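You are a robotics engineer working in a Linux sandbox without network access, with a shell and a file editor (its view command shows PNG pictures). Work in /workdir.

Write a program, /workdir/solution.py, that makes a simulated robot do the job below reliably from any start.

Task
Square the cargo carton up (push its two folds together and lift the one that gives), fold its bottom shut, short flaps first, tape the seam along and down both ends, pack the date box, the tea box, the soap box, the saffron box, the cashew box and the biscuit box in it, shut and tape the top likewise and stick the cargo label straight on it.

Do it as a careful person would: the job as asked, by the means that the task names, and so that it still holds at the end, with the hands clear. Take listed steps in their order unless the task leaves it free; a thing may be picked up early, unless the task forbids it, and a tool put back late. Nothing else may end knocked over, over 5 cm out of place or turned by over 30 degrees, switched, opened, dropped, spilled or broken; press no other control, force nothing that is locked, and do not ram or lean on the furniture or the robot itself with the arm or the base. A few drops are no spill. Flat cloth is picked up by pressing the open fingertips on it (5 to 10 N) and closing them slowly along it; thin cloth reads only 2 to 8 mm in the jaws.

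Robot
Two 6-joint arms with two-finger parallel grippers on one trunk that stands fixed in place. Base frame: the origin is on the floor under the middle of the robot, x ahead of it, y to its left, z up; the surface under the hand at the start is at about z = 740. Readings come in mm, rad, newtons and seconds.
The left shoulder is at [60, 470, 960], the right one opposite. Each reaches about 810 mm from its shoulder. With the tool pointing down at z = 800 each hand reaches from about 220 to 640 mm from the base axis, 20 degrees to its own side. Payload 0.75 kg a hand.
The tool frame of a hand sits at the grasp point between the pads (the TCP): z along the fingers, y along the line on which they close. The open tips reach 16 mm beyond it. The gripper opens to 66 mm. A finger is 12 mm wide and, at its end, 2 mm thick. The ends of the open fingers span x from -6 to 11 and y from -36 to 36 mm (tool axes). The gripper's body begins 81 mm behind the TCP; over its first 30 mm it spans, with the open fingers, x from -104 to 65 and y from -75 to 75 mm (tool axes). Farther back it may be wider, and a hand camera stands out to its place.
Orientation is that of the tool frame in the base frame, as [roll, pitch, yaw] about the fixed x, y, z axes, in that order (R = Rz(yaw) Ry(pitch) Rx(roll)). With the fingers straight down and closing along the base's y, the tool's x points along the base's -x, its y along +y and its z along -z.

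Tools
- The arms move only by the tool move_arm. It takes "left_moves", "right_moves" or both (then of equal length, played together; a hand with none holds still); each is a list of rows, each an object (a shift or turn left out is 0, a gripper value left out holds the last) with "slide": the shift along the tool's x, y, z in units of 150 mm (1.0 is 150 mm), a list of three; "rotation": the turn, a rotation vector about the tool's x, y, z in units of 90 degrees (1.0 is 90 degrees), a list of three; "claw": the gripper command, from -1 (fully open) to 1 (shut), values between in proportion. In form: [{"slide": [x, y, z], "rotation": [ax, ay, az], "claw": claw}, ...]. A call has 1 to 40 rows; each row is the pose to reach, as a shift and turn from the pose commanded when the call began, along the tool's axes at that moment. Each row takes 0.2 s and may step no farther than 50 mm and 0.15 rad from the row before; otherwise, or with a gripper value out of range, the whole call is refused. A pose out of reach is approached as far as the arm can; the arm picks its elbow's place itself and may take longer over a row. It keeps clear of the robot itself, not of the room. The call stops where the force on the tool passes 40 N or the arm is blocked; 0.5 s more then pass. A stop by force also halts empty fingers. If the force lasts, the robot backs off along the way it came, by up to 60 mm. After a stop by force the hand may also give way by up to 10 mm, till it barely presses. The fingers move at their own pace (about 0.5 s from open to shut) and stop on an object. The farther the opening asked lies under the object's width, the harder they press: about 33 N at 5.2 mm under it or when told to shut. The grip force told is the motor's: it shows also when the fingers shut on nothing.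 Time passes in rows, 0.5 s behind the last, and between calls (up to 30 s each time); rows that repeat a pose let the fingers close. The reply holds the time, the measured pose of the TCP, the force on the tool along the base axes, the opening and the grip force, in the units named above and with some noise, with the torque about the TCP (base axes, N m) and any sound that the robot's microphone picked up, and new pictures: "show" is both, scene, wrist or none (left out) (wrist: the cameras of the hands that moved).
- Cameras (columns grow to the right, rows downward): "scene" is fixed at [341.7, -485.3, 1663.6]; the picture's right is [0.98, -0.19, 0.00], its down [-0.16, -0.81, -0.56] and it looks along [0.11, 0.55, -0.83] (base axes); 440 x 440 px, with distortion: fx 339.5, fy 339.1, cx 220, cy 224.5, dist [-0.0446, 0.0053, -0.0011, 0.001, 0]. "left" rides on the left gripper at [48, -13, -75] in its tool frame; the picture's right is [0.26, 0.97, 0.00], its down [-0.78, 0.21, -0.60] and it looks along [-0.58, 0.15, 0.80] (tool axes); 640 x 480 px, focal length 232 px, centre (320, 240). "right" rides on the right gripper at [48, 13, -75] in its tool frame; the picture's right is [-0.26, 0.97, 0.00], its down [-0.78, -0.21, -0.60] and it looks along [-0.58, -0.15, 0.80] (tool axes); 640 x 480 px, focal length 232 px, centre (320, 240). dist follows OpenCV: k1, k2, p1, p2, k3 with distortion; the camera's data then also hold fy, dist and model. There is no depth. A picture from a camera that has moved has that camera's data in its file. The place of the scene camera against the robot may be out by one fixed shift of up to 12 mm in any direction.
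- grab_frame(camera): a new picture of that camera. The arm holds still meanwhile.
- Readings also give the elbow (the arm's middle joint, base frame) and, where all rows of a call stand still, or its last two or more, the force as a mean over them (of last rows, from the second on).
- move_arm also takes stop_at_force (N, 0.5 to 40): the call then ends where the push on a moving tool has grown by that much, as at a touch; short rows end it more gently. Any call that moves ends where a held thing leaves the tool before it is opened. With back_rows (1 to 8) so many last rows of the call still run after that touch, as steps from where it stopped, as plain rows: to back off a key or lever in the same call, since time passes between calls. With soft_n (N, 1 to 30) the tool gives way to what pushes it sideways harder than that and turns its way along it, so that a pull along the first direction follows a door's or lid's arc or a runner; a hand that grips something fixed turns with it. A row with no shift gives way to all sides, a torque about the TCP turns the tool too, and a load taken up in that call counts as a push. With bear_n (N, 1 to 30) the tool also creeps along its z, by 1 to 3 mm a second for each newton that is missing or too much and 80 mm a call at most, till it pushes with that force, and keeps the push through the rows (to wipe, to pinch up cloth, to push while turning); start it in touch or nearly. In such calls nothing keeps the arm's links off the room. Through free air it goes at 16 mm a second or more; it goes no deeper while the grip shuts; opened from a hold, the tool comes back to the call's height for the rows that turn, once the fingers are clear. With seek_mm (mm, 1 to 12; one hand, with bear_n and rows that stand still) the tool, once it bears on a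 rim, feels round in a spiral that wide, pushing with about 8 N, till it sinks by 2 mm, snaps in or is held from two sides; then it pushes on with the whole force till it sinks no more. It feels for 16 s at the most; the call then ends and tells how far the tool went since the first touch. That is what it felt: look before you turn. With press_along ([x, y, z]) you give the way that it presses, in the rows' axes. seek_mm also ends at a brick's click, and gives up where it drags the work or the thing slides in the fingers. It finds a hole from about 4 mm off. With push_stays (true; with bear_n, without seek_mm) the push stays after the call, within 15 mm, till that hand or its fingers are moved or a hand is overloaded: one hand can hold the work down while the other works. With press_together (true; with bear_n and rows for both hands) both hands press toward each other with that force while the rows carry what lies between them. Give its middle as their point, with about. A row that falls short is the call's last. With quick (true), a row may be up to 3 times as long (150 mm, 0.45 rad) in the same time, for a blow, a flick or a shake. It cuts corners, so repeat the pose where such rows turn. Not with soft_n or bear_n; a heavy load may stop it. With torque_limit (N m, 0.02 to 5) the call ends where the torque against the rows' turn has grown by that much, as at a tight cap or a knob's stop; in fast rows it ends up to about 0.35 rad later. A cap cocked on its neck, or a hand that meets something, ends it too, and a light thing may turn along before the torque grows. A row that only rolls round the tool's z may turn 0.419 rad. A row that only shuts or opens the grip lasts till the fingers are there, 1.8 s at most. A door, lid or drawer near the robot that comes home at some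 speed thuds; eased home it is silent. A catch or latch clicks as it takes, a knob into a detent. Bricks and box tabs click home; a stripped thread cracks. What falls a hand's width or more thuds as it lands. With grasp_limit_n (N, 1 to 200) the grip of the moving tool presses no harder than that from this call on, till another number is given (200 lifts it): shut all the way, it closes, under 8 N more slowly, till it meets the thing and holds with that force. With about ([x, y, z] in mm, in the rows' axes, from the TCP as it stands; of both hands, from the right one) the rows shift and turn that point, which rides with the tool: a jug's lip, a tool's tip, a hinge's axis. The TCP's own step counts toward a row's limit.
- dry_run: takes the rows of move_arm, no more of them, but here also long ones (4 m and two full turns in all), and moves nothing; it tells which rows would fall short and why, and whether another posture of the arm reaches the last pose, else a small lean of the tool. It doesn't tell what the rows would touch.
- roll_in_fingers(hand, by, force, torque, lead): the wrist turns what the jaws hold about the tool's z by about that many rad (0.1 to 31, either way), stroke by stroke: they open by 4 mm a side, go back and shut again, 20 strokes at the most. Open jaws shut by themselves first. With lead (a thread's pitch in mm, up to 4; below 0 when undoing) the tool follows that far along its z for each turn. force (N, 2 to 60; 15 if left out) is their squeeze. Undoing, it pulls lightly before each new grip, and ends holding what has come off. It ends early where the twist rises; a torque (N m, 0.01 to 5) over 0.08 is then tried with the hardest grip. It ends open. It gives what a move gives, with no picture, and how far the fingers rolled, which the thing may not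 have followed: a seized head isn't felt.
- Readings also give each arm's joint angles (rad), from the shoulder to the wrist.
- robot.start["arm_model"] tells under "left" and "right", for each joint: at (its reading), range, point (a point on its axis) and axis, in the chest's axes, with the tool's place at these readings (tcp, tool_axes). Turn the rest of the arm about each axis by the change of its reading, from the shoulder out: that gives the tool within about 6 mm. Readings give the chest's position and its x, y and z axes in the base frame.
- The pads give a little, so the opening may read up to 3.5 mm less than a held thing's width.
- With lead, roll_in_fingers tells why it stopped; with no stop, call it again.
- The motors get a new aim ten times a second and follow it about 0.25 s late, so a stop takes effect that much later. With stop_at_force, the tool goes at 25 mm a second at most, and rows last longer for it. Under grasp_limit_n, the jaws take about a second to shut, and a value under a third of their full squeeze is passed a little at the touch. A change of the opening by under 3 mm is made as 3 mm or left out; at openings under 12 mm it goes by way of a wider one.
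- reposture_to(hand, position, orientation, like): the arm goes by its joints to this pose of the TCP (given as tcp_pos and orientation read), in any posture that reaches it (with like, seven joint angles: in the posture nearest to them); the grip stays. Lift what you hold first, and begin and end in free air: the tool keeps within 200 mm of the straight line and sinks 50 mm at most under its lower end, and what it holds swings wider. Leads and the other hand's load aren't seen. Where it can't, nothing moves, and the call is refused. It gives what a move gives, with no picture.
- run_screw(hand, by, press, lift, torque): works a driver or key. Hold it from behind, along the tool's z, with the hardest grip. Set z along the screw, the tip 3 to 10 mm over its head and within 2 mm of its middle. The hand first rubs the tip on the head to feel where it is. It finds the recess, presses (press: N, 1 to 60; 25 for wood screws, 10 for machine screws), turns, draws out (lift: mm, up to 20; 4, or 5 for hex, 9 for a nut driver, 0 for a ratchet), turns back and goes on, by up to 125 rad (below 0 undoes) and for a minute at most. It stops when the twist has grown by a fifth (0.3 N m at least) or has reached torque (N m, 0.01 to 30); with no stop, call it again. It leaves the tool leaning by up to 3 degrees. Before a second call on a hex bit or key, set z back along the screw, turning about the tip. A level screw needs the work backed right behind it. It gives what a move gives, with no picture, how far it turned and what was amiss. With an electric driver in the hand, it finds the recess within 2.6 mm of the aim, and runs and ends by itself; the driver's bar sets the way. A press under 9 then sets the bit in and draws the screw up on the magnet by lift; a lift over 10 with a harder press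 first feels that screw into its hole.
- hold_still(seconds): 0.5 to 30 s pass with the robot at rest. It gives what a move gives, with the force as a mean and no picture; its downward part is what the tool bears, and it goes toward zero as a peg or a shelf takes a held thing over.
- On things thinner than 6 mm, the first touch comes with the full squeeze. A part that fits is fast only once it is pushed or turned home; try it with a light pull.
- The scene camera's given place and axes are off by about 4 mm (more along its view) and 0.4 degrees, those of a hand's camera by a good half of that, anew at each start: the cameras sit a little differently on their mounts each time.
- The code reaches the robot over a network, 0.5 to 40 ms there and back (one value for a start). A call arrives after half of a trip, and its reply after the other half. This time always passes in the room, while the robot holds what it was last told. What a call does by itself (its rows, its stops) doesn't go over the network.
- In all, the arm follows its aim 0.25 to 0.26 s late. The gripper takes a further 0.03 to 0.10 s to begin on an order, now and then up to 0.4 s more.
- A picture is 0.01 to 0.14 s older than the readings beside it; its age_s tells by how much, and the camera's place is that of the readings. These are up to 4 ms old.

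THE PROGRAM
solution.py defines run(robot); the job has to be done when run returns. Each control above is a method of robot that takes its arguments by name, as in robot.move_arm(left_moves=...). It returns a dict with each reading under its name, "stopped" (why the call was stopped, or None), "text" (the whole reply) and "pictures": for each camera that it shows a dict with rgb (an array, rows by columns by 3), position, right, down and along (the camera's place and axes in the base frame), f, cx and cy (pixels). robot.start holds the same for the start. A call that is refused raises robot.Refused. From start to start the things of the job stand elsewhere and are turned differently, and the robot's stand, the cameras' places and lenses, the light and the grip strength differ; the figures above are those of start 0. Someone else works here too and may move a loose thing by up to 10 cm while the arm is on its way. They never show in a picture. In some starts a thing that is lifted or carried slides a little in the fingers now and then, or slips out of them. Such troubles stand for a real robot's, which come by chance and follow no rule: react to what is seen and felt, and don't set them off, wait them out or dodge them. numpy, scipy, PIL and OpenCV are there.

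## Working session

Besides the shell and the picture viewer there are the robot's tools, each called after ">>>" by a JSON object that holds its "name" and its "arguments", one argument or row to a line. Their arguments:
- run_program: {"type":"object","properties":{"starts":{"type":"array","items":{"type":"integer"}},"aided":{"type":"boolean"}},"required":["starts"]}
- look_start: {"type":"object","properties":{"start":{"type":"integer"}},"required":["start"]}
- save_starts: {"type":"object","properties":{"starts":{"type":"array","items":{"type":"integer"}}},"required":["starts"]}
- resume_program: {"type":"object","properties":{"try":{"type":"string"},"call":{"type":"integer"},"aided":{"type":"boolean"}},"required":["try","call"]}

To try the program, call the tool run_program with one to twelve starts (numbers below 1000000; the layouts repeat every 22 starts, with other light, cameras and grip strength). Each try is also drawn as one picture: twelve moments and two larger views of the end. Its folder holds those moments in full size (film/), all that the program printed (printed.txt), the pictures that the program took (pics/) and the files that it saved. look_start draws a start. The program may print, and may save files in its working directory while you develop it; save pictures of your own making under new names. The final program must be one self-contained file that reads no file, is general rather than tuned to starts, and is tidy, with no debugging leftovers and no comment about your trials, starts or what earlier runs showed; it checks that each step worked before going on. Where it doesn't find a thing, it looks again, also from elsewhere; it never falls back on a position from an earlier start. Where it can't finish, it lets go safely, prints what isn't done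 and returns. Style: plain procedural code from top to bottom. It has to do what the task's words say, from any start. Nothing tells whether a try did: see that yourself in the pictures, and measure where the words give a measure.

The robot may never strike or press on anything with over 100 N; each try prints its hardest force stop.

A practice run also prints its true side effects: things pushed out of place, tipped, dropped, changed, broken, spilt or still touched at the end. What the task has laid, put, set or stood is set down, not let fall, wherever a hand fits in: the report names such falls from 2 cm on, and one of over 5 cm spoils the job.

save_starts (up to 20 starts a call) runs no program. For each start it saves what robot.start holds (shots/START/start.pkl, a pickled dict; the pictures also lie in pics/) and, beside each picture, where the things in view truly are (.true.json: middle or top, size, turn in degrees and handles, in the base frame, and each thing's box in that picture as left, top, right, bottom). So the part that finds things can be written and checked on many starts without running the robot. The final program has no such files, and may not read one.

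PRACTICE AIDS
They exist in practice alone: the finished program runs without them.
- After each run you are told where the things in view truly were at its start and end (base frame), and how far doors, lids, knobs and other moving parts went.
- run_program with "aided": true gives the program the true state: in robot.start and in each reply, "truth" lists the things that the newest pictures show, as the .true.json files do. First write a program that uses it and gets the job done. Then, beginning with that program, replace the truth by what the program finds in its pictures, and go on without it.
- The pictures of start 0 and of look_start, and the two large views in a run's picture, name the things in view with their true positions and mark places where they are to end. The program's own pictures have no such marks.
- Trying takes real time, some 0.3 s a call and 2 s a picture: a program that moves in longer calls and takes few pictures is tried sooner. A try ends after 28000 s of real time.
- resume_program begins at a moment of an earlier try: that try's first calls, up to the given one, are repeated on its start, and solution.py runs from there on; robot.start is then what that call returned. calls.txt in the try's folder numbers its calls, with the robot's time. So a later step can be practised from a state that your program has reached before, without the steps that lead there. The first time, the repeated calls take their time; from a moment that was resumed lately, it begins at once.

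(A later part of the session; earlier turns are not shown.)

```bash
cd /workdir; cat src/p3.py
```

```text
# ---------------------------------------------------------------- finding the things

# for each way that a thing may lie: what the pictures show of it, its colours and their least share, its masks and its headings
THINGS = {name: [(box_blocks(size), (name,), 0.14, on_table, range(0, 180, 10)) for size in ((a, b, c), (a, c, b))] for name, (a, b, c) in BOXES.items()}
THINGS['gun'] = ([(gun_blocks(HANDLE + HUB_FACE), ('red',), 0.6, red_on_rest, range(0, 360, 10))]
                 + [(gun_blocks(HANDLE + ROLL, lie), ('red', 'tape'), 0.6, gun_on_table, range(0, 360, 10)) for lie in (1, 2)])
THINGS['label'] = [(LABEL, ('white',), 0.3, white_on_rest, range(-60, 61, 10))]
THINGS['leaflet'] = [(LEAFLET, ('white',), 0.14, white_on_table, range(-40, 41, 5))]
THINGS['carton'] = [(flat_blocks(FLAT_SKEW), ('brown',), 0.14, card_on_table, range(-50, 51, 3))]
STANCES = [(81, 3, 128, -67, 40, -98), (72, -4, 130, -58, 29, -105), (28, -10, 143, 85, 27, -39), (-36, -31, 149, 56, 89, 14),
           (31, -15, 147, 88, 26, 90), (-3, 34, 83, 58, 91, 129), (79, 29, 87, -48, 61, 64), (68, 10, 117, -54, 37, 63)]
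HAND_DOUBT = [2, 1.5, 1.5, 4, 4, 4, 1.5, 1.5, 1.5, 0.2, 0.2, 0.2]
SCENE_DOUBT = [7, 7, 7, 0.3, 0.3, 0.3]


def beside(place, x, y, z):
    """A point given from a place on the table."""
    return np.array([place[0], place[1], TABLE]) + rz(place[2]) @ [x, y, z]


def blocks_of(name, place):
    lie = LIE.get(name, 0)
    if name == 'gun':
        return placed(gun_blocks(HANDLE + ROLL[::3] + NOSE, lie), place)
    return placed(THINGS[name][lie][0] + (FEEDER if name == 'label' else []), place)


def note_place(name, place):
    PLACE[name], ROOM[name] = np.array(place[:3], float), blocks_of(name, place)


def note_carton(**news):
    CARTON.update(news)
    ROOM['carton'] = carton_blocks(**CARTON)


def calibrate():
    """Work out the offsets of joints and cameras from views of the flat carton."""
    def offsets(values):
        return {'left': values[3:15], 'right': values[15:27], 'scene': values[27:]}

    flat = blocks, _, _, masks, _ = THINGS['carton'][0]
    for hand in HANDS[::-1]:
        park(hand)
    for _ in range(3):
        views = shoot('scene')
        place = find(views, *flat)[1]
        for hand in HANDS:
            for stance in STANCES:
                play({hand: route(hand, np.array(stance, float), 66)}, {hand: 66}, free=True)
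                views += shoot(hand)
            park(hand)
        if norm(find(shoot('scene'), *flat, place)[1] - place) > 4:
            continue
        values = fit(views, lambda v: placed(blocks, v), np.r_[place, np.zeros(30)], [30, 30, 6] + 2 * HAND_DOUBT + SCENE_DOUBT,
                     masks, (60, 40, 25, 10, 4, 3), 12.0, lambda v: [camera(view, offsets(v)) for view in views])
        CAL.update(offsets(values))
        for hand in HANDS:
            resync(hand)
        if all(agreement([view for view in views if view['name'] == name], placed(blocks, values), masks) > 0.75 for name in CAL):
            note_place('carton', values)
            return
    need(False, 'the views of the flat carton do not agree')


def sweep(hand, variant=0):
    """Views of the hand's half of the table."""
    views = []
    for x in (260, 440, 620):
        spot = np.array([x, -MIRROR[hand] * (380, 200, 520)[variant], TABLE])
        views += look(hand, spot + [(320 - x) * 0.6, 0, 340], spot, (0, 1, 0))
    return views


def look_at(hand, name, place):
    """A near view of a thing from above."""
    spot = np.mean([c for c, _, _ in blocks_of(name, place)[:2]], 0)
    towards = (SHOULDER[hand] - spot) * [0.2, 0.2, 0]
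    return look(hand, spot + towards + (260 if name == 'gun' else 210) * UP, spot, rz(place[2])[:, 0])


def recognise(name, views, near):
    """Score, place and lie of a thing in the views."""
    others = [b for other in THINGS if other != name for b in ROOM.get(other, ())]
    best = find(views, *THINGS[name][0], near, others) + (0,)
    for lie in range(1, len(THINGS[name])):
        if best[0] < 0.8:
            score, place = find(views, *THINGS[name][lie], near, others)
            best = max(best, (score - 0.05, place, lie), key=lambda x: x[0])
    return best


def locate(name, hand, views=()):
    """Find a thing in the views, or else in new ones from nearer and from elsewhere. Tells how far it was off."""
    known, lay = PLACE.get(name), LIE.get(name, 0)
    score, place, LIE[name] = recognise(name, views, known)
    for attempt in range(6):
        if score > 0.6:
            break
        views = sweep(hand, attempt // 2) + shoot('scene') if attempt % 2 else look_at(hand, name, place)
        score, place, LIE[name] = recognise(name, views, known if attempt % 2 else place)
    need(score > 0.6, 'the %s is nowhere to be seen' % name)
    if known is not None:
        place[2] = known[2] + wrap(place[2] - known[2], 180 if name in BOXES else 360)
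    note_place(name, place)
    return np.inf if known is None or LIE[name] != lay else norm(place - known)


def come_over(name, paths, gap):
    """Bring the hands to the starts of their paths and look again. Tells whether the thing still lies where it was."""
    for hand, path in paths.items():
        travel(hand, *path, gap=gap)
    hover = aim_of(hand)
    if locate(name, hand, shoot('scene', *paths)) > 13:
        return False
    if aim_of(hand) is not hover:
        travel(hand, *path, gap=gap)
    return missed(hand) < 15


def survey():
    for hand in HANDS:
        ARM[hand] = {}
        carry(hand)
        resync(hand)
    ROOM['table'] = [block((700, 0, TABLE - 20), np.eye(3), (500, 900, 20))]
    ROOM['unseen'] = [block((700, 0, TABLE), np.eye(3), (500, 900, 80))]
    ROOM['leaflet'] = [block((900, 0, TABLE), np.eye(3), (240, 340, 270))]
    calibrate()
    views = sweep('left') + sweep('right') + shoot('scene')
    score, place = find(views, *THINGS['leaflet'][0])
    if score > 0.35:
        note_place('leaflet', place)
    for name in ('gun', 'label'):
        locate(name, 'right', views)
    PLACE['gun at first'] = PLACE['gun']
    park('right')
    for name in BOXES:
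        locate(name, 'left', views)
    del ROOM['unseen']


def see_carton(lies=False):
    """Bring the carton's place and skew up to date, searching for it if need be. Tells the angles of the upper flaps."""
    old = dict(CARTON)

    def state(values):
        if lies:
            return dict(old, **dict(zip(('middle', 'axes', 'skew'), lying(*values[:4]))))
        return dict(old, middle=np.r_[values[:2], old['middle'][2]], axes=rz(values[2]), skew=values[3], upper=values[4:])

    def model(values):
        return carton_blocks(**state(values))

    braced = max(old['upper'][0], old['upper'][2], *old['lower']) > 75
    if lies:
        guess, doubt = np.r_[PLACE['carton'], old['skew']], [20, 20, 6, 20]
    else:
        guess = np.r_[old['middle'][:2], heading(old['axes']), 0 if braced else old['skew'], old['upper']]
        doubt = [20, 20, 6, 1.5 if braced else 6] + [8 if angle < 80 else 1 for angle in old['upper']]

    def fitted(skew=None):
        start = guess.copy()
        if skew is not None:
            start[3] = skew
            shape = [(c - TABLE * UP, R, half) for c, R, half in model(np.r_[0, 0, 0, start[3:]])]
            start[:3] = search(views, shape, lambda view: colour(view, 'brown') - colour(view, 'table'),
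                               guess[2] + np.arange(-48, 49, 6), guess[:2], (160, 160))
        values = fit(views, model, start, doubt, card_in_room, (20, 10, 5, 3))
        return agreement(views, model(values), card_in_room), values

    views = [without_loads(view) for view in shoot('scene', *HANDS)]
    for attempt in range(3):
        score, values = fitted()
        if score < 0.75:
            score, values = max([(score, values)] + [fitted(skew) for skew in ((0, 30, 60, FLAT_SKEW) if lies else (guess[3],))], key=lambda x: x[0])
        if score > 0.62:
            PLACE['carton'] = values[:3]
            note_carton(**dict(state(values), upper=old['upper']))
            return values[4:]
        for hand in HANDS:
            if attempt < 2 and not len(ARM[hand]['held']) and not norm(aim_of(hand)[2]):
                views += map(without_loads, look(hand, old['middle'] + [-100 * attempt, -220 * MIRROR[hand], 300], old['middle']))
    need(False, 'the carton is not to be seen as it should be')


def lack_of_room(hand, poses, gap, without=(), wanted=12):
    """How badly the poses suit an arm: zero if it follows them at ease and keeps clear of the room."""
    run = best_run(hand, poses)[1]
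    if run is None:
        return 1000.0
    stretch = max(norm(turn_of(pose[1].T @ eased(hand, pose)[1])) for pose in poses)
    return strain(run) + 2 * stretch + sum(max(0, wanted - room_for(hand, q, gap, without + HANDS)) for q in run)


def crowding(blocks, wanted=15, own='carton'):
    """By how much the blocks of a thing come too near to the other things."""
    others = BEAM + [b for name, thing in ROOM.items() if name not in (own, 'table') for b in thing]
    return max(0, wanted - min(distances(points_of(blocks, (-1, 1), 3), others).min(), distances(points_of(others, (-1, 1), 3), blocks).min()))
```

```bash
cd /workdir; cat src/p4.py src/p5.py
```

```text
# ---------------------------------------------------------------- squaring the carton and standing it up

ON_FLAPS, ON_BOTTOM = TABLE + 136.8, TABLE + 52.5   # the height of the carton's middle
WORK_PLACE, PACK_PLACE = (399, -40, 146), (398, 10, 90)


def drag(name, goal, spots, force, gap=66):
    """Slide a thing over the table under open fingertips; spots tells where on it each hand presses."""
    start = PLACE[name]

    def press(hand, tilt, share, lift=0, push=0):
        way = beside(start, *spots[hand]) - SHOULDER[hand]
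        place = start + (goal - start) * share
        axes = tilted(atan2(way[1], way[0]) + (place[2] - start[2]) / 2, tilt)
        return at(beside(place, *spots[hand]) + lift * UP, axes, TIP, -push * UP)

    tilts = {hand: min(range(10, 55, 5), key=lambda t: t / 50 + lack_of_room(
        hand, [press(hand, t, 0, 50), press(hand, t, 0), press(hand, t, 1)], gap, (name, 'table'))) for hand in spots}

    def station(*where):
        return {hand: press(hand, tilts[hand], *where) for hand in spots}

    if not come_over(name, {hand: [station(0, 50)[hand], station(0)[hand], station(1)[hand]] for hand in spots}, gap):
        return
    glide_both([station(0, 12)], free=True)
    glide_both([station(0), station(0, 0, force)], step=5)
    glide_both([station(1, 0, force), station(1), station(1, 12)], step=8)
    glide_both([station(1, 70)], step=20, free=True)
    note_place(name, goal)
    locate(name, list(spots)[-1], shoot('scene', *spots))


def left_fold(place, y, z, push=NO_PUSH, tilt=28):
    """Shut fingertips beside the lying carton's left fold."""
    return at(beside(place, 0, 125 + y, z), tilted(place[2] - 90, tilt, -90), TIP, rz(place[2]) @ push)


def right_fold(place, angle, y=0, z=0, push=NO_PUSH):
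    """Shut fingertips in the right fold when its wall has risen by angle."""
    point = beside(place, 0, y - 120 - 170 * cos(angle), z + 1.5 + 170 * sin(angle))
    return at(point, tilted(place[2] + 90, np.interp(angle, [0, 90, 140], [26, 42, 36]), 90), TIP, rz(place[2]) @ push)


def pinch(middle, axes, skew, back=0):
    """The left hand's hold on the long bottom flap of side 3."""
    return at(middle + axes @ (side_of(skew, 3)[0] + 112 * UP), axes @ frame((-sin(18), 0, -cos(18)), (1, 0, 0)), (2, 0, back))


def in_the_middle(place):
    """Where the open carton gets to when it is pushed sideways to the middle of the table."""
    return np.r_[beside(place, 0, min(0, 10 - place[1]), 0)[:2], place[2]]


def squaring_cost(place):
    middle = in_the_middle(place)
    arc = [right_fold(place, 0, -16), right_fold(place, 45), right_fold(place, 88), right_fold(middle, 88), right_fold(middle, 138)]
    cost = crowding(placed(flat_blocks(FLAT_SKEW), place), 10) + crowding(placed(flat_blocks(-45), middle), 10)
    cost += lack_of_room('left', [left_fold(place, 3, 0), left_fold(place, -15, 52, tilt=50)], 0, ('carton', 'table')) + lack_of_room('right', arc, 0, ('carton', 'table'))
    return cost + lack_of_room('left', [pinch(*lying(*middle, 0), back) for back in (60, 0)], 36, ('carton',), 16)


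def make_room():
    """Slide the flat carton to where both folds can be got at and it can be opened past square."""
    for _ in range(3):
        start = PLACE['carton']
        places = [start] + [np.array([x, y, a], float) for x in range(420, 541, 20) for y in range(50, 171, 20) for a in (-12, 0, 12)]
        costs = [squaring_cost(place) + norm(place - start) / 40 for place in places]
        goal = places[int(np.argmin(costs))]
        if costs[0] < min(costs) + 3 or norm(goal - start) < 8:
            return
        drag('carton', goal, {'left': (0, 60, 9), 'right': (0, -210, 13)}, 6)


def table_under(hand, pose):
    """Press on the table at a pose and tell by how much the hand's height reads too high there."""
    glide(hand, moved(pose, 8 * UP), step=10, free=True)
    glide(hand, pose, pose[:2] + (-5 * UP,), step=3)
    return pose_of(hand)[0][2] - pose[0][2]


def open_tube(higher):
    """Push the folds together till the right one gives, lift it and fold the carton over past square."""
    place, start = PLACE['carton'], max(2, 90 - CARTON['skew'])
    flat = start < 8
    arc = [right_fold(place, a) for a in np.linspace(start, 88, 5)] + [right_fold(in_the_middle(place), a) for a in (88, 113, 138)]
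    travel('left', left_fold(place, 3, 50), left_fold(place, 3, 0), left_fold(in_the_middle(place), 0, 52, tilt=50), gap=0)
    travel('right', right_fold(place, start, -22, 50), *arc, gap=0)
    see_carton(lies=True)
    if norm(PLACE['carton'] - place) > 8:
        return
    place = PLACE['carton']
    low = table_under('left', left_fold(place, 3, 0))
    high = higher + (table_under('right', right_fold(place, 0, -16, -1.5)) if flat else 0)
    glide('right', right_fold(place, start, -16, high + 4 * flat), step=4)
    glide('right', right_fold(place, start, -10, high), step=3, free=True)
    place = np.r_[beside(place, 0, 4, 0)[:2], place[2]]

    def squeeze(angle, force):
        way = unit([0, 240 + 170 * cos(angle), -170 * sin(angle)])
        return {'left': left_fold(place, -1, low, -force * way - 3 * UP),
                'right': right_fold(place, angle, -2, high * max(0, 1 - angle / 30), force * way)}

    def prop(angle, down):
        return {'left': left_fold(place, -2 - 52 * cos(angle) / sin(angle), 52, (0, -3, 0), 50),
                'right': right_fold(place, angle, -2, push=(0, 3, -down))}

    ramp_up = ((2, 0), (2, 6), (2, 14), (8, 18), (14, 18), (20, 15), (30, 12), (45, 8), (60, 6), (68, 5))
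    glide_both([squeeze(start, 0)] + [squeeze(angle, force) for angle, force in ramp_up if angle >= start] + [prop(74, 3), prop(84, 3)], step=5)
    place = in_the_middle(place)
    glide_both([prop(84, 3), prop(96, 8)], step=8)
    glide_both([{'left': left_fold(place, 40, 70, tilt=50), 'right': right_fold(place, 100, push=-8 * UP)}], step=6)
    glide('left', left_fold(place, 90, 150), left_fold(place, 205, 200), step=20, free=True)
    glide('right', *[right_fold(place, angle, push=-np.interp(angle, [100, 125], [8, 3]) * UP) for angle in range(102, 139, 6)], step=6)
    wait(6)
    glide('right', *[right_fold(place, angle, z=(138 - angle) / 4) for angle in range(130, 79, -10)], step=8)
    glide('right', right_fold(place, 80, -50, 70), step=20, free=True)
    PLACE['carton'] = place
    note_carton(skew=5)
    see_carton(lies=True)


def square():
    make_room()
    note_carton(**dict(zip(('middle', 'axes', 'skew'), lying(*PLACE['carton'], FLAT_SKEW))), upper=(0,) * 4, lower=(0,) * 4)
    for higher in (0, 0, 2, -2, 4):
        open_tube(higher)
        if abs(CARTON['skew']) < 15:
            return
    need(False, 'the carton does not stay open')


def carry_by_flap(goal, lift):
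    """Take the open carton by a flap and stand it at goal with its bottom up."""
    skew = CARTON['skew']
    start, end = at(CARTON['middle'], CARTON['axes']), at(np.r_[goal[:2], ON_FLAPS], rz(goal[2]))
    way = [between(moved(start, lift * UP), moved(end, min(lift, 55) * UP), k / 8) for k in range(9)]
    poses = [pinch(*pose[:2], skew) for pose in [start] + way + [end]]
    hover = pinch(*start[:2], skew, 60)
    travel('left', hover, *poses, gap=36)
    see_carton(lies=start[1][2, 2] < 0.5)
    if norm(CARTON['middle'] - start[0]) > 15:
        return
    poses[0] = pinch(CARTON['middle'], CARTON['axes'], CARTON['skew'])
    settle('left')
    glide('left', poses[0])
    grip('left', 0)
    if gap_of('left') < 0.4:
        grip('left', 36)
        glide('left', hover)
        return
    carry('left', weight=1.3, lever=(0, -87, 112))
    glide('left', *poses[1:-1], step=10)
    glide('left', moved(poses[-1], 10 * UP), step=8)
    carry('left')
    glide('left', moved(poses[-1], -2 * UP), step=4)
    grip('left', 36)
    glide('left', pinch(*end[:2], skew, 60), free=True)
    note_carton(middle=end[0], axes=end[1])
    see_carton()


def off_from(goal):
    """How far the carton is from a place; a degree counts as 3 mm."""
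    return norm(np.r_[CARTON['middle'][:2] - goal[:2], 3 * wrap(heading(CARTON['axes']) - goal[2])])


def free_place(x, y, angle):
    """The place near x, y at which the standing carton keeps clear of the other things."""
    places = [np.array([x + dx, y + dy, angle], float) for dx in (0, -10, 10, 20) for dy in range(-40, 61, 10)]
    return min(places, key=lambda place: norm(place - [x, y, angle]) / 4
               + crowding(carton_blocks(np.r_[place[:2], ON_FLAPS], rz(angle), 0), 22))


def stand_up():
    goal = free_place(*WORK_PLACE)
    park('right')
    for _ in range(5):
        stands = CARTON['axes'][2, 2] > 0.5
        if stands and off_from(goal) < 16:
            return
        carry_by_flap(goal, 15 if stands else 90)
    need(False, 'the carton does not stand where it can be worked on')


# ---------------------------------------------------------------- folding the flaps

DOWN = np.diag([1.0, -1, -1])


def on_top(x, y, z):
    """A point given from the middle of the carton's top."""
    return CARTON['middle'] + CARTON['axes'] @ [x, y, 52.5 + z]


def lean(a, b, roll=0):
    """A tool whose back leans by a towards the carton's +x and by b towards its +y."""
    return CARTON['axes'] @ rx(-b) @ ry(a) @ DOWN @ rz(roll)


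def on_flap(k, angle, radius, along, off, skew=0):
    """A point on the outside of a flap, and the way that the flap faces."""
    wall, out, _, height = side_of(skew, k)
    way, face = cos(angle) * UP - sin(angle) * out, sin(angle) * UP + cos(angle) * out
    point = wall + height * UP + radius * way + (1.75 + off) * face + along * np.array([k % 2, 1 - k % 2, 0])
    return CARTON['middle'] + CARTON['axes'] @ point, CARTON['axes'] @ face


def short_flap_pose(hand, angle, gap, force=0, off=0):
    """A finger's pad on the hand's short flap; as the flaps go down they pull the carton square."""
    skew = CARTON['skew'] * np.interp(angle, [4, 28], [1, 0])
    if hand == 'left':
        point, face = on_flap(0, angle, np.interp(angle, [50, 90], [60, 54]), np.interp(angle, [30, 70], [0, 10]), off, skew)
        axes = lean(np.interp(angle, [0, 70], [30, 45]), np.interp(angle, [20, 60], [-10, 2]), np.interp(angle, [40, 95], [90, 10]))
    else:
        point, face = on_flap(2, angle, np.interp(angle, [50, 90], [60, 44]), np.interp(angle, [20, 60], [0, -8]), off, skew)
        axes = lean(np.interp(angle, [0, 50, 90], [-20, -30, -40]), np.interp(angle, [0, 50, 90], [20, 15, 20]), np.interp(angle, [35, 85], [-90, 0]))
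    return at(point, rz(-skew) @ axes, (2, -gap / 2, 16), -force * face)


def straddle(x, y, z, angle, gap, down=0, side=0):
    """The left hand astride long flap 3, its inner fingertip on the short flap."""
    return at(on_top(x, y, z), lean(42, angle, 180), (2, gap / 2, 16), CARTON['axes'] @ [0, side, -down])


def long_flap_pose(hand, angle, force=0, off=0, side=0):
    if hand == 'left':
        point, face = on_flap(3, angle, np.interp(angle, [0, 30, 90], [66, 62, 58]), 75, off)
        return at(point, lean(15, -32), TIP, -force * face)
    point, face = on_flap(1, angle, np.interp(angle, [0, 30, 50, 90], [62, 48, 45, 52]), 85, off)
    return at(point, lean(-22, np.interp(angle, [0, 90], [34, 30])), (2, 34, 16), side * CARTON['axes'][:, 1] - force * face)


def fold_short_flaps():
    """Both hands fold the short flaps and go on holding them."""
    def astride(start, lift):
        return {hand: moved(short_flap_pose(hand, start[hand], 36, off=15), lift * UP) for hand in HANDS}

    start = dict.fromkeys(HANDS, 0)
    for hand in HANDS:
        travel(hand, astride(start, 42)[hand], *[short_flap_pose(hand, angle, 36) for angle in range(0, 101, 20)], gap=36)
    for attempt in range(4):
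        need(attempt < 3, 'the fingers do not get astride the short flaps')
        seen = see_carton()
        start = dict(zip(HANDS, seen[::2] * min(attempt, 1)))
        glide_both([astride(start, 36)], free=True)
        glide_both([astride(start, 0)])
        if max(missed(hand) for hand in HANDS) < 11:
            break
        glide_both([astride(start, 42)])
    settle(*HANDS)
    glide_both([{hand: short_flap_pose(hand, 0, 36, off=3) for hand in HANDS}], step=8)
    angles = [*range(0, 15, 2), *range(16, 31, 3), *range(32, 101, 4)]
    gaps = [np.interp(a, [45, 85], [36, 0]) for a in angles]
    done = play({hand: [short_flap_pose(hand, a, gap, min(a / 2, 8)) for a, gap in zip(angles, gaps)] for hand in HANDS}, dict.fromkeys(HANDS, gaps))
    need(done and max(missed(hand) for hand in HANDS) < 25, 'the short flaps do not go down')
    note_carton(skew=0, upper=(95, 0, 95, 0))


def trap_short_flaps():
    """The left hand lets its short flap up, pushes it down again astride a long flap and leans that over both."""
    glide('left', moved(aim_of('left'), 25 * UP), at(on_top(115, 0, 100), aim_of('left')[1]), gap=44, free=True)
    note_carton(upper=(50, 0, 95, 0))
    travel('left', straddle(140, -64, 75, 0, 44), straddle(88, -68, -10, 0, 44), straddle(88, -80, -7, 48, 10))
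    see_carton()
    glide('left', straddle(135, -64, 70, 0, 44), free=True)
    done = glide('left', straddle(96, -64, 40, 0, 44), straddle(90, -66, 15, 0, 44, 8), straddle(88, -68, -10, 0, 44, 10), step=6)
    angles = range(0, 49, 4)
    gaps = [np.interp(a, [0, 20, 48], [36, 20, 10]) for a in angles]
    path = [straddle(88, np.interp(a, [0, 20], [-71, -80]), np.interp(a, [20, 48], [-10, -7]), a, gap, 11) for a, gap in zip(angles, gaps)]
    need(done and play({'left': path}, {'left': gaps}) and missed('left') < 25, 'the first long flap does not go over the short ones')
    note_carton(upper=(90, 0, 90, 42))


def fold_second_long_flap():
    """The right hand folds long flap 1, pushing against the left one, and ends with a finger on it and one on its wall."""
    axes = aim_of('right')[1]
    glide('right', moved(aim_of('right'), CARTON['axes'] @ [0, 10, 15]), at(on_top(-75, 30, 70), axes), at(on_top(-45, 70, 125), lean(-12, 25)), step=15)
    angles = range(0, 91, 3)
    forces, gaps = np.interp(angles, [0, 14, 78, 90], [0, 10, 12, 22]), list(np.interp(angles, [40, 70], [10, 16]))
    for _ in range(3):
        glide('right', moved(long_flap_pose('right', 0, off=15), 55 * UP), step=15, free=True)
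        see_carton()
        glide('right', long_flap_pose('right', 0, off=15), gap=66, free=True)
        held = [straddle(88, -80, -7, np.interp(a, [36, 60], [48, 22]), gap, np.interp(a, [50, 80], [11, 3]), force * cos(a))
                for a, force, gap in zip(angles, forces, gaps)]
        glide_both([{'left': held[0], 'right': long_flap_pose('right', 0, off=3)}], {'left': 10})
        pressing = [long_flap_pose('right', a, force) for a, force in zip(angles, forces)]
        if play({'left': held, 'right': pressing}, {'left': gaps}) and missed('right') < 20:
            return
        glide('right', moved(pose_of('right'), CARTON['axes'] @ [0, 25, 40]))
        note_carton(upper=(90, 30, 90, 20))
    need(False, 'the second long flap does not go down')


def fold_first_long_flap():
    """The left hand folds long flap 3; both creases are pressed, and spring back half way over the short flaps."""
    hold = aim_of('left')
    glide('left', *[moved(hold, -back * hold[1][:, 2] - side * CARTON['axes'][:, 1]) for back, side in ((12, 3), (50, 4), (100, 4))], gap=34, step=10)
    note_carton(upper=(90, 90, 90, 22))
    travel('left', long_flap_pose('left', 22, off=20), long_flap_pose('left', 90), gap=0)
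    see_carton()
    glide('left', long_flap_pose('left', 22, off=3))
    angles = range(22, 91, 4)
    forces = np.interp(angles, [22, 34, 78, 90], [0, 9, 10, 16])
    done = play({'left': [long_flap_pose('left', a, force) for a, force in zip(angles, forces)],
                 'right': [long_flap_pose('right', 90, 22, side=-force * cos(a)) for a, force in zip(angles, forces)]})
    need(done and missed('left') < 25, 'the first long flap does not go down')
    wait(15)
    glide_both([{hand: long_flap_pose(hand, *where) for hand in HANDS} for where in ((85, 3), (70, 3), (55, 3), (45, 0, 40))], step=10)
    note_carton(upper=(88, 53, 88, 53))


def shut_flaps():
    fold_short_flaps()
    trap_short_flaps()
    fold_second_long_flap()
    fold_first_long_flap()
    need(min(see_carton()[1::2]) > 35, 'the long flaps do not stay folded')
```

```bash
cd /workdir; cat src/p6.py src/p7.py
```

```text
# ---------------------------------------------------------------- taping

HANGING = tilted(0, 52, 180).T                             # the gun's axes in the tool, once it hangs in the jaws
ON_SEAM = np.array([[-1.0, 0, 0], [0, 0, 1], [0, 1, 0]])   # its axes in the carton's, with the handle level
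GUN_BALLS = [(230, -35, 0, 28), (200, -10, 0, 35), (125, 26, 0, 60), (40, 0, 0, 20), (-50, 0, 0, 20)]
END, TAIL = 135.5, 52                                      # where the roller's middle is on an end wall; how far down it goes


def gun_grasp(place, lift=0, back=0):
    return at(beside(place, 35, 0, GUN_HEIGHT - 2 + lift), tilted(place[2], 42, 180), (0, 0, back))


def gun_grasp_cost(place):
    poses = [gun_grasp(place, 50, 40), gun_grasp(place), gun_grasp(place, 150)]
    return lack_of_room('right', poses, 44, ('gun', 'table')) + crowding(placed(THINGS['gun'][0] + UNSEEN_PARTS['gun'], place), 15, 'gun')


def slide_gun(goal):
    drag('gun', goal, {'right': (*HUB[:2], GUN_HEIGHT + 25)}, 10, 56)


def see_gun():
    """Measure with the hand's own camera how the gun lies in the jaws. Tells whether it is there."""
    point, axes, _ = pose_of('right')

    def lie(values):
        own = turn(values[:3]) @ HANGING
        return own @ [-38, 0, 6] + values[3:], own

    def model(values):
        handle, own = lie(values)
        return [(point + axes @ (handle + own @ c), axes @ own @ R, half) for c, R, half in HANDLE + HUB_FACE]

    views = shoot('right')
    GUN['values'] = fit(views, model, GUN.get('values', np.zeros(6)) * [0, 1, 0, 1, 0, 1], [1.5, 8, 1.5, 8, 1.5, 8], red_on_rest, (50, 25, 10, 4), 4.0)
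    handle, own = lie(GUN['values'])
    GUN.update(roller=handle + own @ ROLLER, axes=own)
    carry('right', [(*(handle + own @ ball[:3]), ball[3]) for ball in GUN_BALLS], 4.0, handle + own @ [100, 10, 0], GUN['roller'])
    return gap_of('right') > 8 and agreement(views, model(GUN['values']), red_on_rest, 4.0) > 0.4


def take_gun():
    """Take the gun by its handle, after pulling it nearer if it lies too far off."""
    for _ in range(8):
        place = PLACE['gun']
        if gun_grasp_cost(place) > 6:
            hub = beside(place, *HUB)
            turned = [np.r_[(hub - rz(a) @ HUB)[:2] + [dx, dy], a] for a in place[2] + np.arange(-20, 21, 10)
                      for dx in range(-100, 41, 20) for dy in range(-80, 81, 20)]
            slide_gun(min(turned, key=lambda p: gun_grasp_cost(p + [15, 0, 0]) + (norm(p - place) + abs(p[2] - place[2])) / 50))
            continue
        if not come_over('gun', {'right': [gun_grasp(place, 50, 40), gun_grasp(place), gun_grasp(place, 150)]}, 44):
            continue
        place = PLACE['gun']
        glide('right', gun_grasp(place, 22, 20), free=True)
        glide('right', gun_grasp(place, 4), step=8, free=True)
        settle('right')
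        grip('right', 0, grasp_limit_n=200)
        if gap_of('right') > 12:
            ARM['right']['taken'] = aim_of('right')
            carry('right', [(0, 0, 0, 1)], 4.0, HANGING @ [65, 10, 0])
            glide('right', gun_grasp(place, 24), step=5)
            glide('right', gun_grasp(place, 150))
            GUN.clear()
            if see_gun():
                del ROOM['gun']
                return
            if gap_of('right') > 8:
                glide('right', gun_grasp(place, 4), step=8)
            carry('right')
        grip('right', 44)
        glide('right', moved(aim_of('right'), 20 * (UP - aim_of('right')[1][:, 2])), gun_grasp(place, 150, 40), free=True)
    need(False, 'the tape gun cannot be picked up')


def put_gun_down():
    place = PLACE['gun']
    shift = GUN['roller'] - GUN['axes'] @ (ROLLER - [38, 0, -6])
    down = [at(pose[0], pose[1], shift) for pose in (gun_grasp(place, lift) for lift in (120, 45, 4))]
    travel('right', *down)
    glide('right', down[1])
    carry('right')
    glide('right', down[2], step=5)
    grip('right', 44)
    glide('right', *[moved(down[2], lift * UP - back * down[2][1][:, 2]) for lift, back in ((21, 20), (86, 40))], free=True)
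    locate('gun', 'right', shoot('scene', 'right'))


def roller_pose(x, z, slope, along=0, down=0, y=0):
    """The gun with its roller at x, y, z from the middle of the top, pushing along the seam and down."""
    axes = CARTON['axes'] @ ry(-slope) @ ON_SEAM @ GUN['axes'].T
    return at(on_top(x, y, z), axes, GUN['roller'], CARTON['axes'] @ [along, 0, -down])


def roll(*points, step=6):
    need(glide('right', *[roller_pose(*point) for point in points], step=step), 'the tape gun was held up')
    point, axes, _ = pose_of('right')
    return (point + axes @ GUN['roller'] - on_top(0, 0, 0)) @ CARTON['axes']


def across_seam(z, down=0):
    """The left hand's open fingertips on both long flaps."""
    return at(on_top(88, 0, z), lean(35, 0, 180), (4, 0, 16), -down * UP)


def beside_seam(z, down=0):
    return at(on_top(10, -58, z), lean(15, -32), TIP, -down * UP)


def lay_tape():
    """Roll up the far end, along the seam and down the near end while the left hand holds the carton."""
    whole = [(-165, 25, 78), (-150, -TAIL, 80), (-END, 20, 78), (0, 12, 78), (102, 12, 76), (104, 12, 38), (END, -TAIL, 38), (160, -76, 70)]
    travel('left', across_seam(75), across_seam(0), gap=66)
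    need(travel('right', *[roller_pose(*point) for point in whole]) and see_gun(), 'the tape gun slipped')
    see_carton()
    glide('left', across_seam(50), free=True)
    glide('left', across_seam(42), across_seam(34, 14), across_seam(0, 20), across_seam(0, 24), step=6)
    need(missed('left') < 15, 'the long flaps cannot be pressed shut')
    note_carton(upper=(90,) * 4)
    glide('right', roller_pose(-160, -TAIL + 2, 80), roller_pose(-150, -TAIL, 80), step=8, free=True)
    see_carton()
    x = roll((-END, -TAIL, 80), (-END, -TAIL, 80, 8))[0]
    need(abs(x + 130) < 16, 'the roller does not meet the far end')
    roll((x, -TAIL, 80, 8), (x, -5, 78, 8))
    roll((x, 2, 78, 8), (x, 12, 78, 4), (x + 3, 22, 78), (x + 26, 22, 78), step=4)
    need(see_gun(), 'the tape gun slipped')
    z = roll((x + 27, 14, 78), (x + 27, 14, 78, 0, 9))[2]
    need(abs(z - 13) < 12, 'the roller does not meet the top')
    roll((x + 35, z, 78, 3, 9), (15, z, 80, 3, 9))
    glide('left', across_seam(3), across_seam(20), at(on_top(150, -60, 70), across_seam(0)[1]), step=10, free=True)
    travel('left', moved(beside_seam(60), CARTON['axes'] @ [-20, -72, 0]), beside_seam(0), gap=0)
    need(see_gun(), 'the tape gun slipped')
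    z = roll((102, z, 76, 3, 9), (104, z - 2, 38, 2, 8))[2]
    glide('left', beside_seam(30), beside_seam(0), beside_seam(0, 20), step=10)
    roll((114, z + 2, 38, 4, 7), step=3)
    roll((118, z + 2, 38, 4), (140, z, 39, 3), (141, z - 18, 39, 2), step=4)
    x = roll((END, z - 20, 38), (END, z - 20, 38, -9), step=3)[0]
    need(abs(x - 124) < 16, 'the roller does not meet the near end')
    roll((x, z - 12 - TAIL, 38, -9, 1), step=4)
    roll((x + 2, -TAIL, 48, -5), (x + 14, -60, 54, -2), (x + 20, -68, 58, -2), (x + 22, -74, 62, -2), (x + 24, -76, 70, -2), (x + 40, -74, 70))
    roll((175, -20, 75))
    glide('left', beside_seam(2), beside_seam(30), moved(beside_seam(70), CARTON['axes'] @ [10, -72, 0]), step=10, free=True)
    park('left')


def tape_holds():
    """Whether the pictures show tape along the seam and down both ends."""
    views = look('left', on_top(250, -70, 110), on_top(100, 0, -10)) + look('right', on_top(-250, 70, 110), on_top(-100, 0, -10))
    see_carton()
    views += shoot('scene')
    strips = [(views, [on_top(x + dx, y, 0) for dx in range(0, 51, 10) for y in (-9, 9)]) for x in (-115, -55, 5, 65)]
    strips += [([view], [on_top(x, y, z) for z in (-12, -22, -32) for y in (-9, 0, 9)]) for view, x in zip(views, (123.5, -123.5))]
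    return min(max(share_of([view], ('tape',), np.array(points)) for view in seen_in) for seen_in, points in strips) > 0.5


def tape_seam():
    for _ in range(2):
        take_gun()
        lay_tape()
        put_gun_down()
        if tape_holds():
            return
    need(False, 'the tape is not all along the seam and down both ends')


def return_gun():
    """Slide the gun back to where it lay at first, if it had to be pulled nearer."""
    home = PLACE['gun at first']
    for _ in range(4):
        if norm(beside(PLACE['gun'], *HUB) - beside(home, *HUB)) < 18 and abs(wrap(PLACE['gun'][2] - home[2])) < 10:
            return
        slide_gun(np.r_[home[:2], PLACE['gun'][2] + wrap(home[2] - PLACE['gun'][2])])
    need(False, 'the tape gun is not back in its place')


# ---------------------------------------------------------------- turning the carton over and packing it

DIAGONAL = 29.0   # from the seam to the line through two upright edges
# for each box: its place along and across the carton, the hand's lean across it, what it lies on, the hand's lean along it, the grasp's offset
SLOTS = {'date': (56, 30, 18, 0, 0, -10), 'tea': (54, -30, -18, 0, 0, -8), 'soap': (-48, 28, 17, 0, 27, 8),
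         'saffron': (-48, -28, -17, 0, 27, 8), 'cashew': (-48, 34, 20, 30, 27, 8), 'biscuit': (-50, -34, -20, 22, 27, 10)}


def on_edge(hand, middle, azimuth, pitch, roll, over=0, force=0, back=0):
    """Open fingers round an upright edge of the carton, which has turned by over about the line between the hands."""
    line = rz(azimuth)[:, 0]
    inwards = line * MIRROR[hand]
    axes = turn(-line * over) @ turn(np.cross(UP, inwards) * pitch) @ frame(inwards, UP) @ rz(roll)
    return at(middle - inwards * (123 + back), axes, TIP, force * inwards)


def turn_over():
    """Hold the carton between two opposite edges and stand it on its taped bottom."""
    goal = free_place(*PACK_PLACE)

    def station(z, over, pitches, force=0, back=0):
        start = np.r_[CARTON['middle'][:2], heading(CARTON['axes']) % 360 - DIAGONAL]
        x, y, azimuth = start + (goal + [0, 0, DIAGONAL] - start) * over / 180
        return {hand: on_edge(hand, np.array([x, y, z]), azimuth, pitch, roll, over, force, back)
                for hand, pitch, roll in zip(HANDS, pitches, (168, 0))}

    def swing():
        return [station(932, over, (0, (45 if over < 90 else -25) * cos(over) ** 2), 9) for over in range(0, 181, 5)]

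    high, low, first, last = ON_FLAPS - 32, ON_BOTTOM + 32, (15, 45), (-38, -35)
    for hand in HANDS:
        way = [station(880, 0, first, 0, 65), station(high, 0, first)] + swing()[::3] + [station(low, 180, last)]
        travel(hand, *[poses[hand] for poses in way], gap=66)
    see_carton()
    glide_both([station(high, 0, first, 0, 45)], free=True)
    glide_both([station(high, 0, first, 0, 12)], step=10, free=True)
    glide_both([station(high, 0, first), station(high, 0, first, 9)], step=3)
    need(max(missed(hand) for hand in HANDS) < 14, 'the hands do not meet the carton\'s edges')
    glide_both([station(870, 0, first, 9)], step=5)
    glide_both(swing(), step=8)
    glide_both([station(890, 180, (-10, -35), 9), station(low + 21, 180, last, 9)], step=8)
    glide_both([station(low, 180, last, 9)], step=4)
    glide_both([station(low + 2, 180, last), station(low + 4, 180, last, 0, 15), station(low + 36, 180, last, 0, 60)], step=6)
    note_carton(middle=np.r_[goal[:2], ON_BOTTOM], axes=rz(goal[2]), skew=0, upper=(0,) * 4, lower=(90,) * 4)
    see_carton()


def slide_carton():
    """Slide the upright carton between two opposite edges to where it can be shut and taped."""
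    goal = free_place(*WORK_PLACE)

    def station(share, z, force=0, back=0):
        start = np.r_[CARTON['middle'][:2], heading(CARTON['axes']) % 360]
        x, y, angle = start + (goal - start) * share
        return {hand: on_edge(hand, np.array([x, y, z]), angle - DIAGONAL, pitch, 180, 0, force, back) for hand, pitch in zip(HANDS, (30, 59))}

    for _ in range(3):
        if off_from(goal) < 16:
            return
        for hand in HANDS:
            travel(hand, station(0, 860, 0, 65)[hand], *[station(k / 10, 820)[hand] for k in range(11)], gap=66)
        see_carton()
        glide_both([station(0, 820, 0, 45)], free=True)
        glide_both([station(0, 820, 0, 12)], step=10, free=True)
        glide_both([station(0, 820), station(0, 820, 8)], step=3)
        glide_both([station(k / 20, 820, 8) for k in range(1, 21)])
        glide_both([station(1, 820), station(1, 822, 0, 15), station(1, 865, 0, 60)], step=6)
        note_carton(middle=np.r_[goal[:2], ON_BOTTOM], axes=rz(goal[2]))
        see_carton()
    need(off_from(goal) < 25, 'the carton does not stand where it can be shut')


def depth_of_grasp(name):
    return 3 if BOXES[name][2] > 25 else -1


def box_grasp(name, place, across, lift=0):
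    along, offset = SLOTS[name][4:]
    return at(beside(place, offset, 0, BOXES[name][2] - depth_of_grasp(name) + lift), rz(place[2]) @ rx(across) @ ry(along) @ DOWN)


def best_grasp(name, place):
    """Cost, half turn and sideways lean of the easiest grasp of a box."""
    options = []
    for half_turn in (0, 180):
        for across in range(-20, 21, 5):
            poses = [box_grasp(name, place + [0, 0, half_turn], across, lift) for lift in (70, 0)]
            cost = abs(across) / 2 + lack_of_room('left', poses, 66, (name, 'table'), 8) + min(best_run('left', poses)[0], 20) / 2
            options.append((cost, half_turn, across))
    return min(options)


def take_box(name):
    length, width, height = BOXES[name]
    for _ in range(8):
        place = PLACE[name]
        cost, half_turn, across = best_grasp(name, place)
        if cost > 24:
            goals = [place + [dx, dy, turned] for dx in range(-90, 91, 30) for dy in range(-90, 91, 30) for turned in (-30, 0, 30)]
            clear = [goal for goal in goals if not any(crowding(placed(THINGS[name][0], place + (goal - place) * f), 4, name) for f in (0.3, 0.6, 1))]
            goal = min(clear + [place], key=lambda goal: best_grasp(name, goal)[0] + norm(goal - place) / 30)
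            if best_grasp(name, goal)[0] < cost - 5:
                drag(name, goal, {'left': (0, 0, height)}, 5, 24)
                continue
        if not come_over(name, {'left': [box_grasp(name, place + [0, 0, half_turn], across, lift) for lift in (70, 0)]}, 66):
            continue
        place = PLACE[name] + [0, 0, half_turn]
        glide('left', box_grasp(name, place, across, 28), free=True)
        glide('left', box_grasp(name, place, across), step=8)
        grip('left', 0, grasp_limit_n=12)
        if abs(gap_of('left') - width) < 8:
            axes, ARM['left']['taken'] = (ry(SLOTS[name][4]) @ DOWN).T, aim_of('left')
            carry('left', [(*(axes @ [x - SLOTS[name][5], 0, depth_of_grasp(name) - height / 2]), 32) for x in (20 - length / 2, 0, length / 2 - 20)], 1.0)
            clear_of_stand = moved(box_grasp(name, place, across, 90), [max(0, 300 - place[0]) / 2, 0, 0])
            if glide('left', box_grasp(name, place, across, 20), step=6) and glide('left', clear_of_stand) and gap_of('left') > width - 8:
                del ROOM[name]
                return
            carry('left')
        grip('left', 66)
        glide('left', box_grasp(name, place, across, 90), free=True)
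    need(False, 'the %s box cannot be picked up' % name)


def lay_box(name):
    """Lower the held box past the flaps, leaning the hand so that it fits in. Tells whether the box got there."""
    (x, y, across, base, along, offset), (_, width, height) = SLOTS[name], BOXES[name]
    side = np.sign(y)
    floor = TABLE + 7.5 + base + (height - depth_of_grasp(name)) * cos(across) + width / 2 * sin(abs(across))

    def spot(y, z, share=1.0):
        return at(on_top(x + offset, y, z - on_top(0, 0, 0)[2]), CARTON['axes'] @ rx(share * across) @ ry(along) @ DOWN)

    if not travel('left', moved(spot(0, 995, 0), (215 - x) * CARTON['axes'][:, 0]), spot(0, 995, 0), spot(y, 900), spot(y, floor)):
        return False
    see_carton()
    if not glide('left', spot(0, 995, 0), spot(5 * side, 960, 0.2), step=20, free=True) or gap_of('left') < width - 8:
        return False
    glide('left', spot(y + 8 * side, 900), spot(y + 8 * side, 868), spot(y - 6 * side, 848), spot(y - 6 * side, floor + 22), step=10)
    glide('left', spot(y, floor + 12), spot(y, floor), step=4)
    carry('left')
    grip('left', min(66, width + 14))
    glide('left', spot(y - side, floor + 25), spot(y, 880), spot(0, 965, 0), step=15, free=True)
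    return True


def pack():
    park('right')
    for name in BOXES:
        for attempt in range(4):
            need(attempt < 3, 'the %s box keeps slipping' % name)
            take_box(name)
            if lay_box(name):
                break
            carry('left')
            locate(name, 'left')
    grip('left', 66, grasp_limit_n=200)
```

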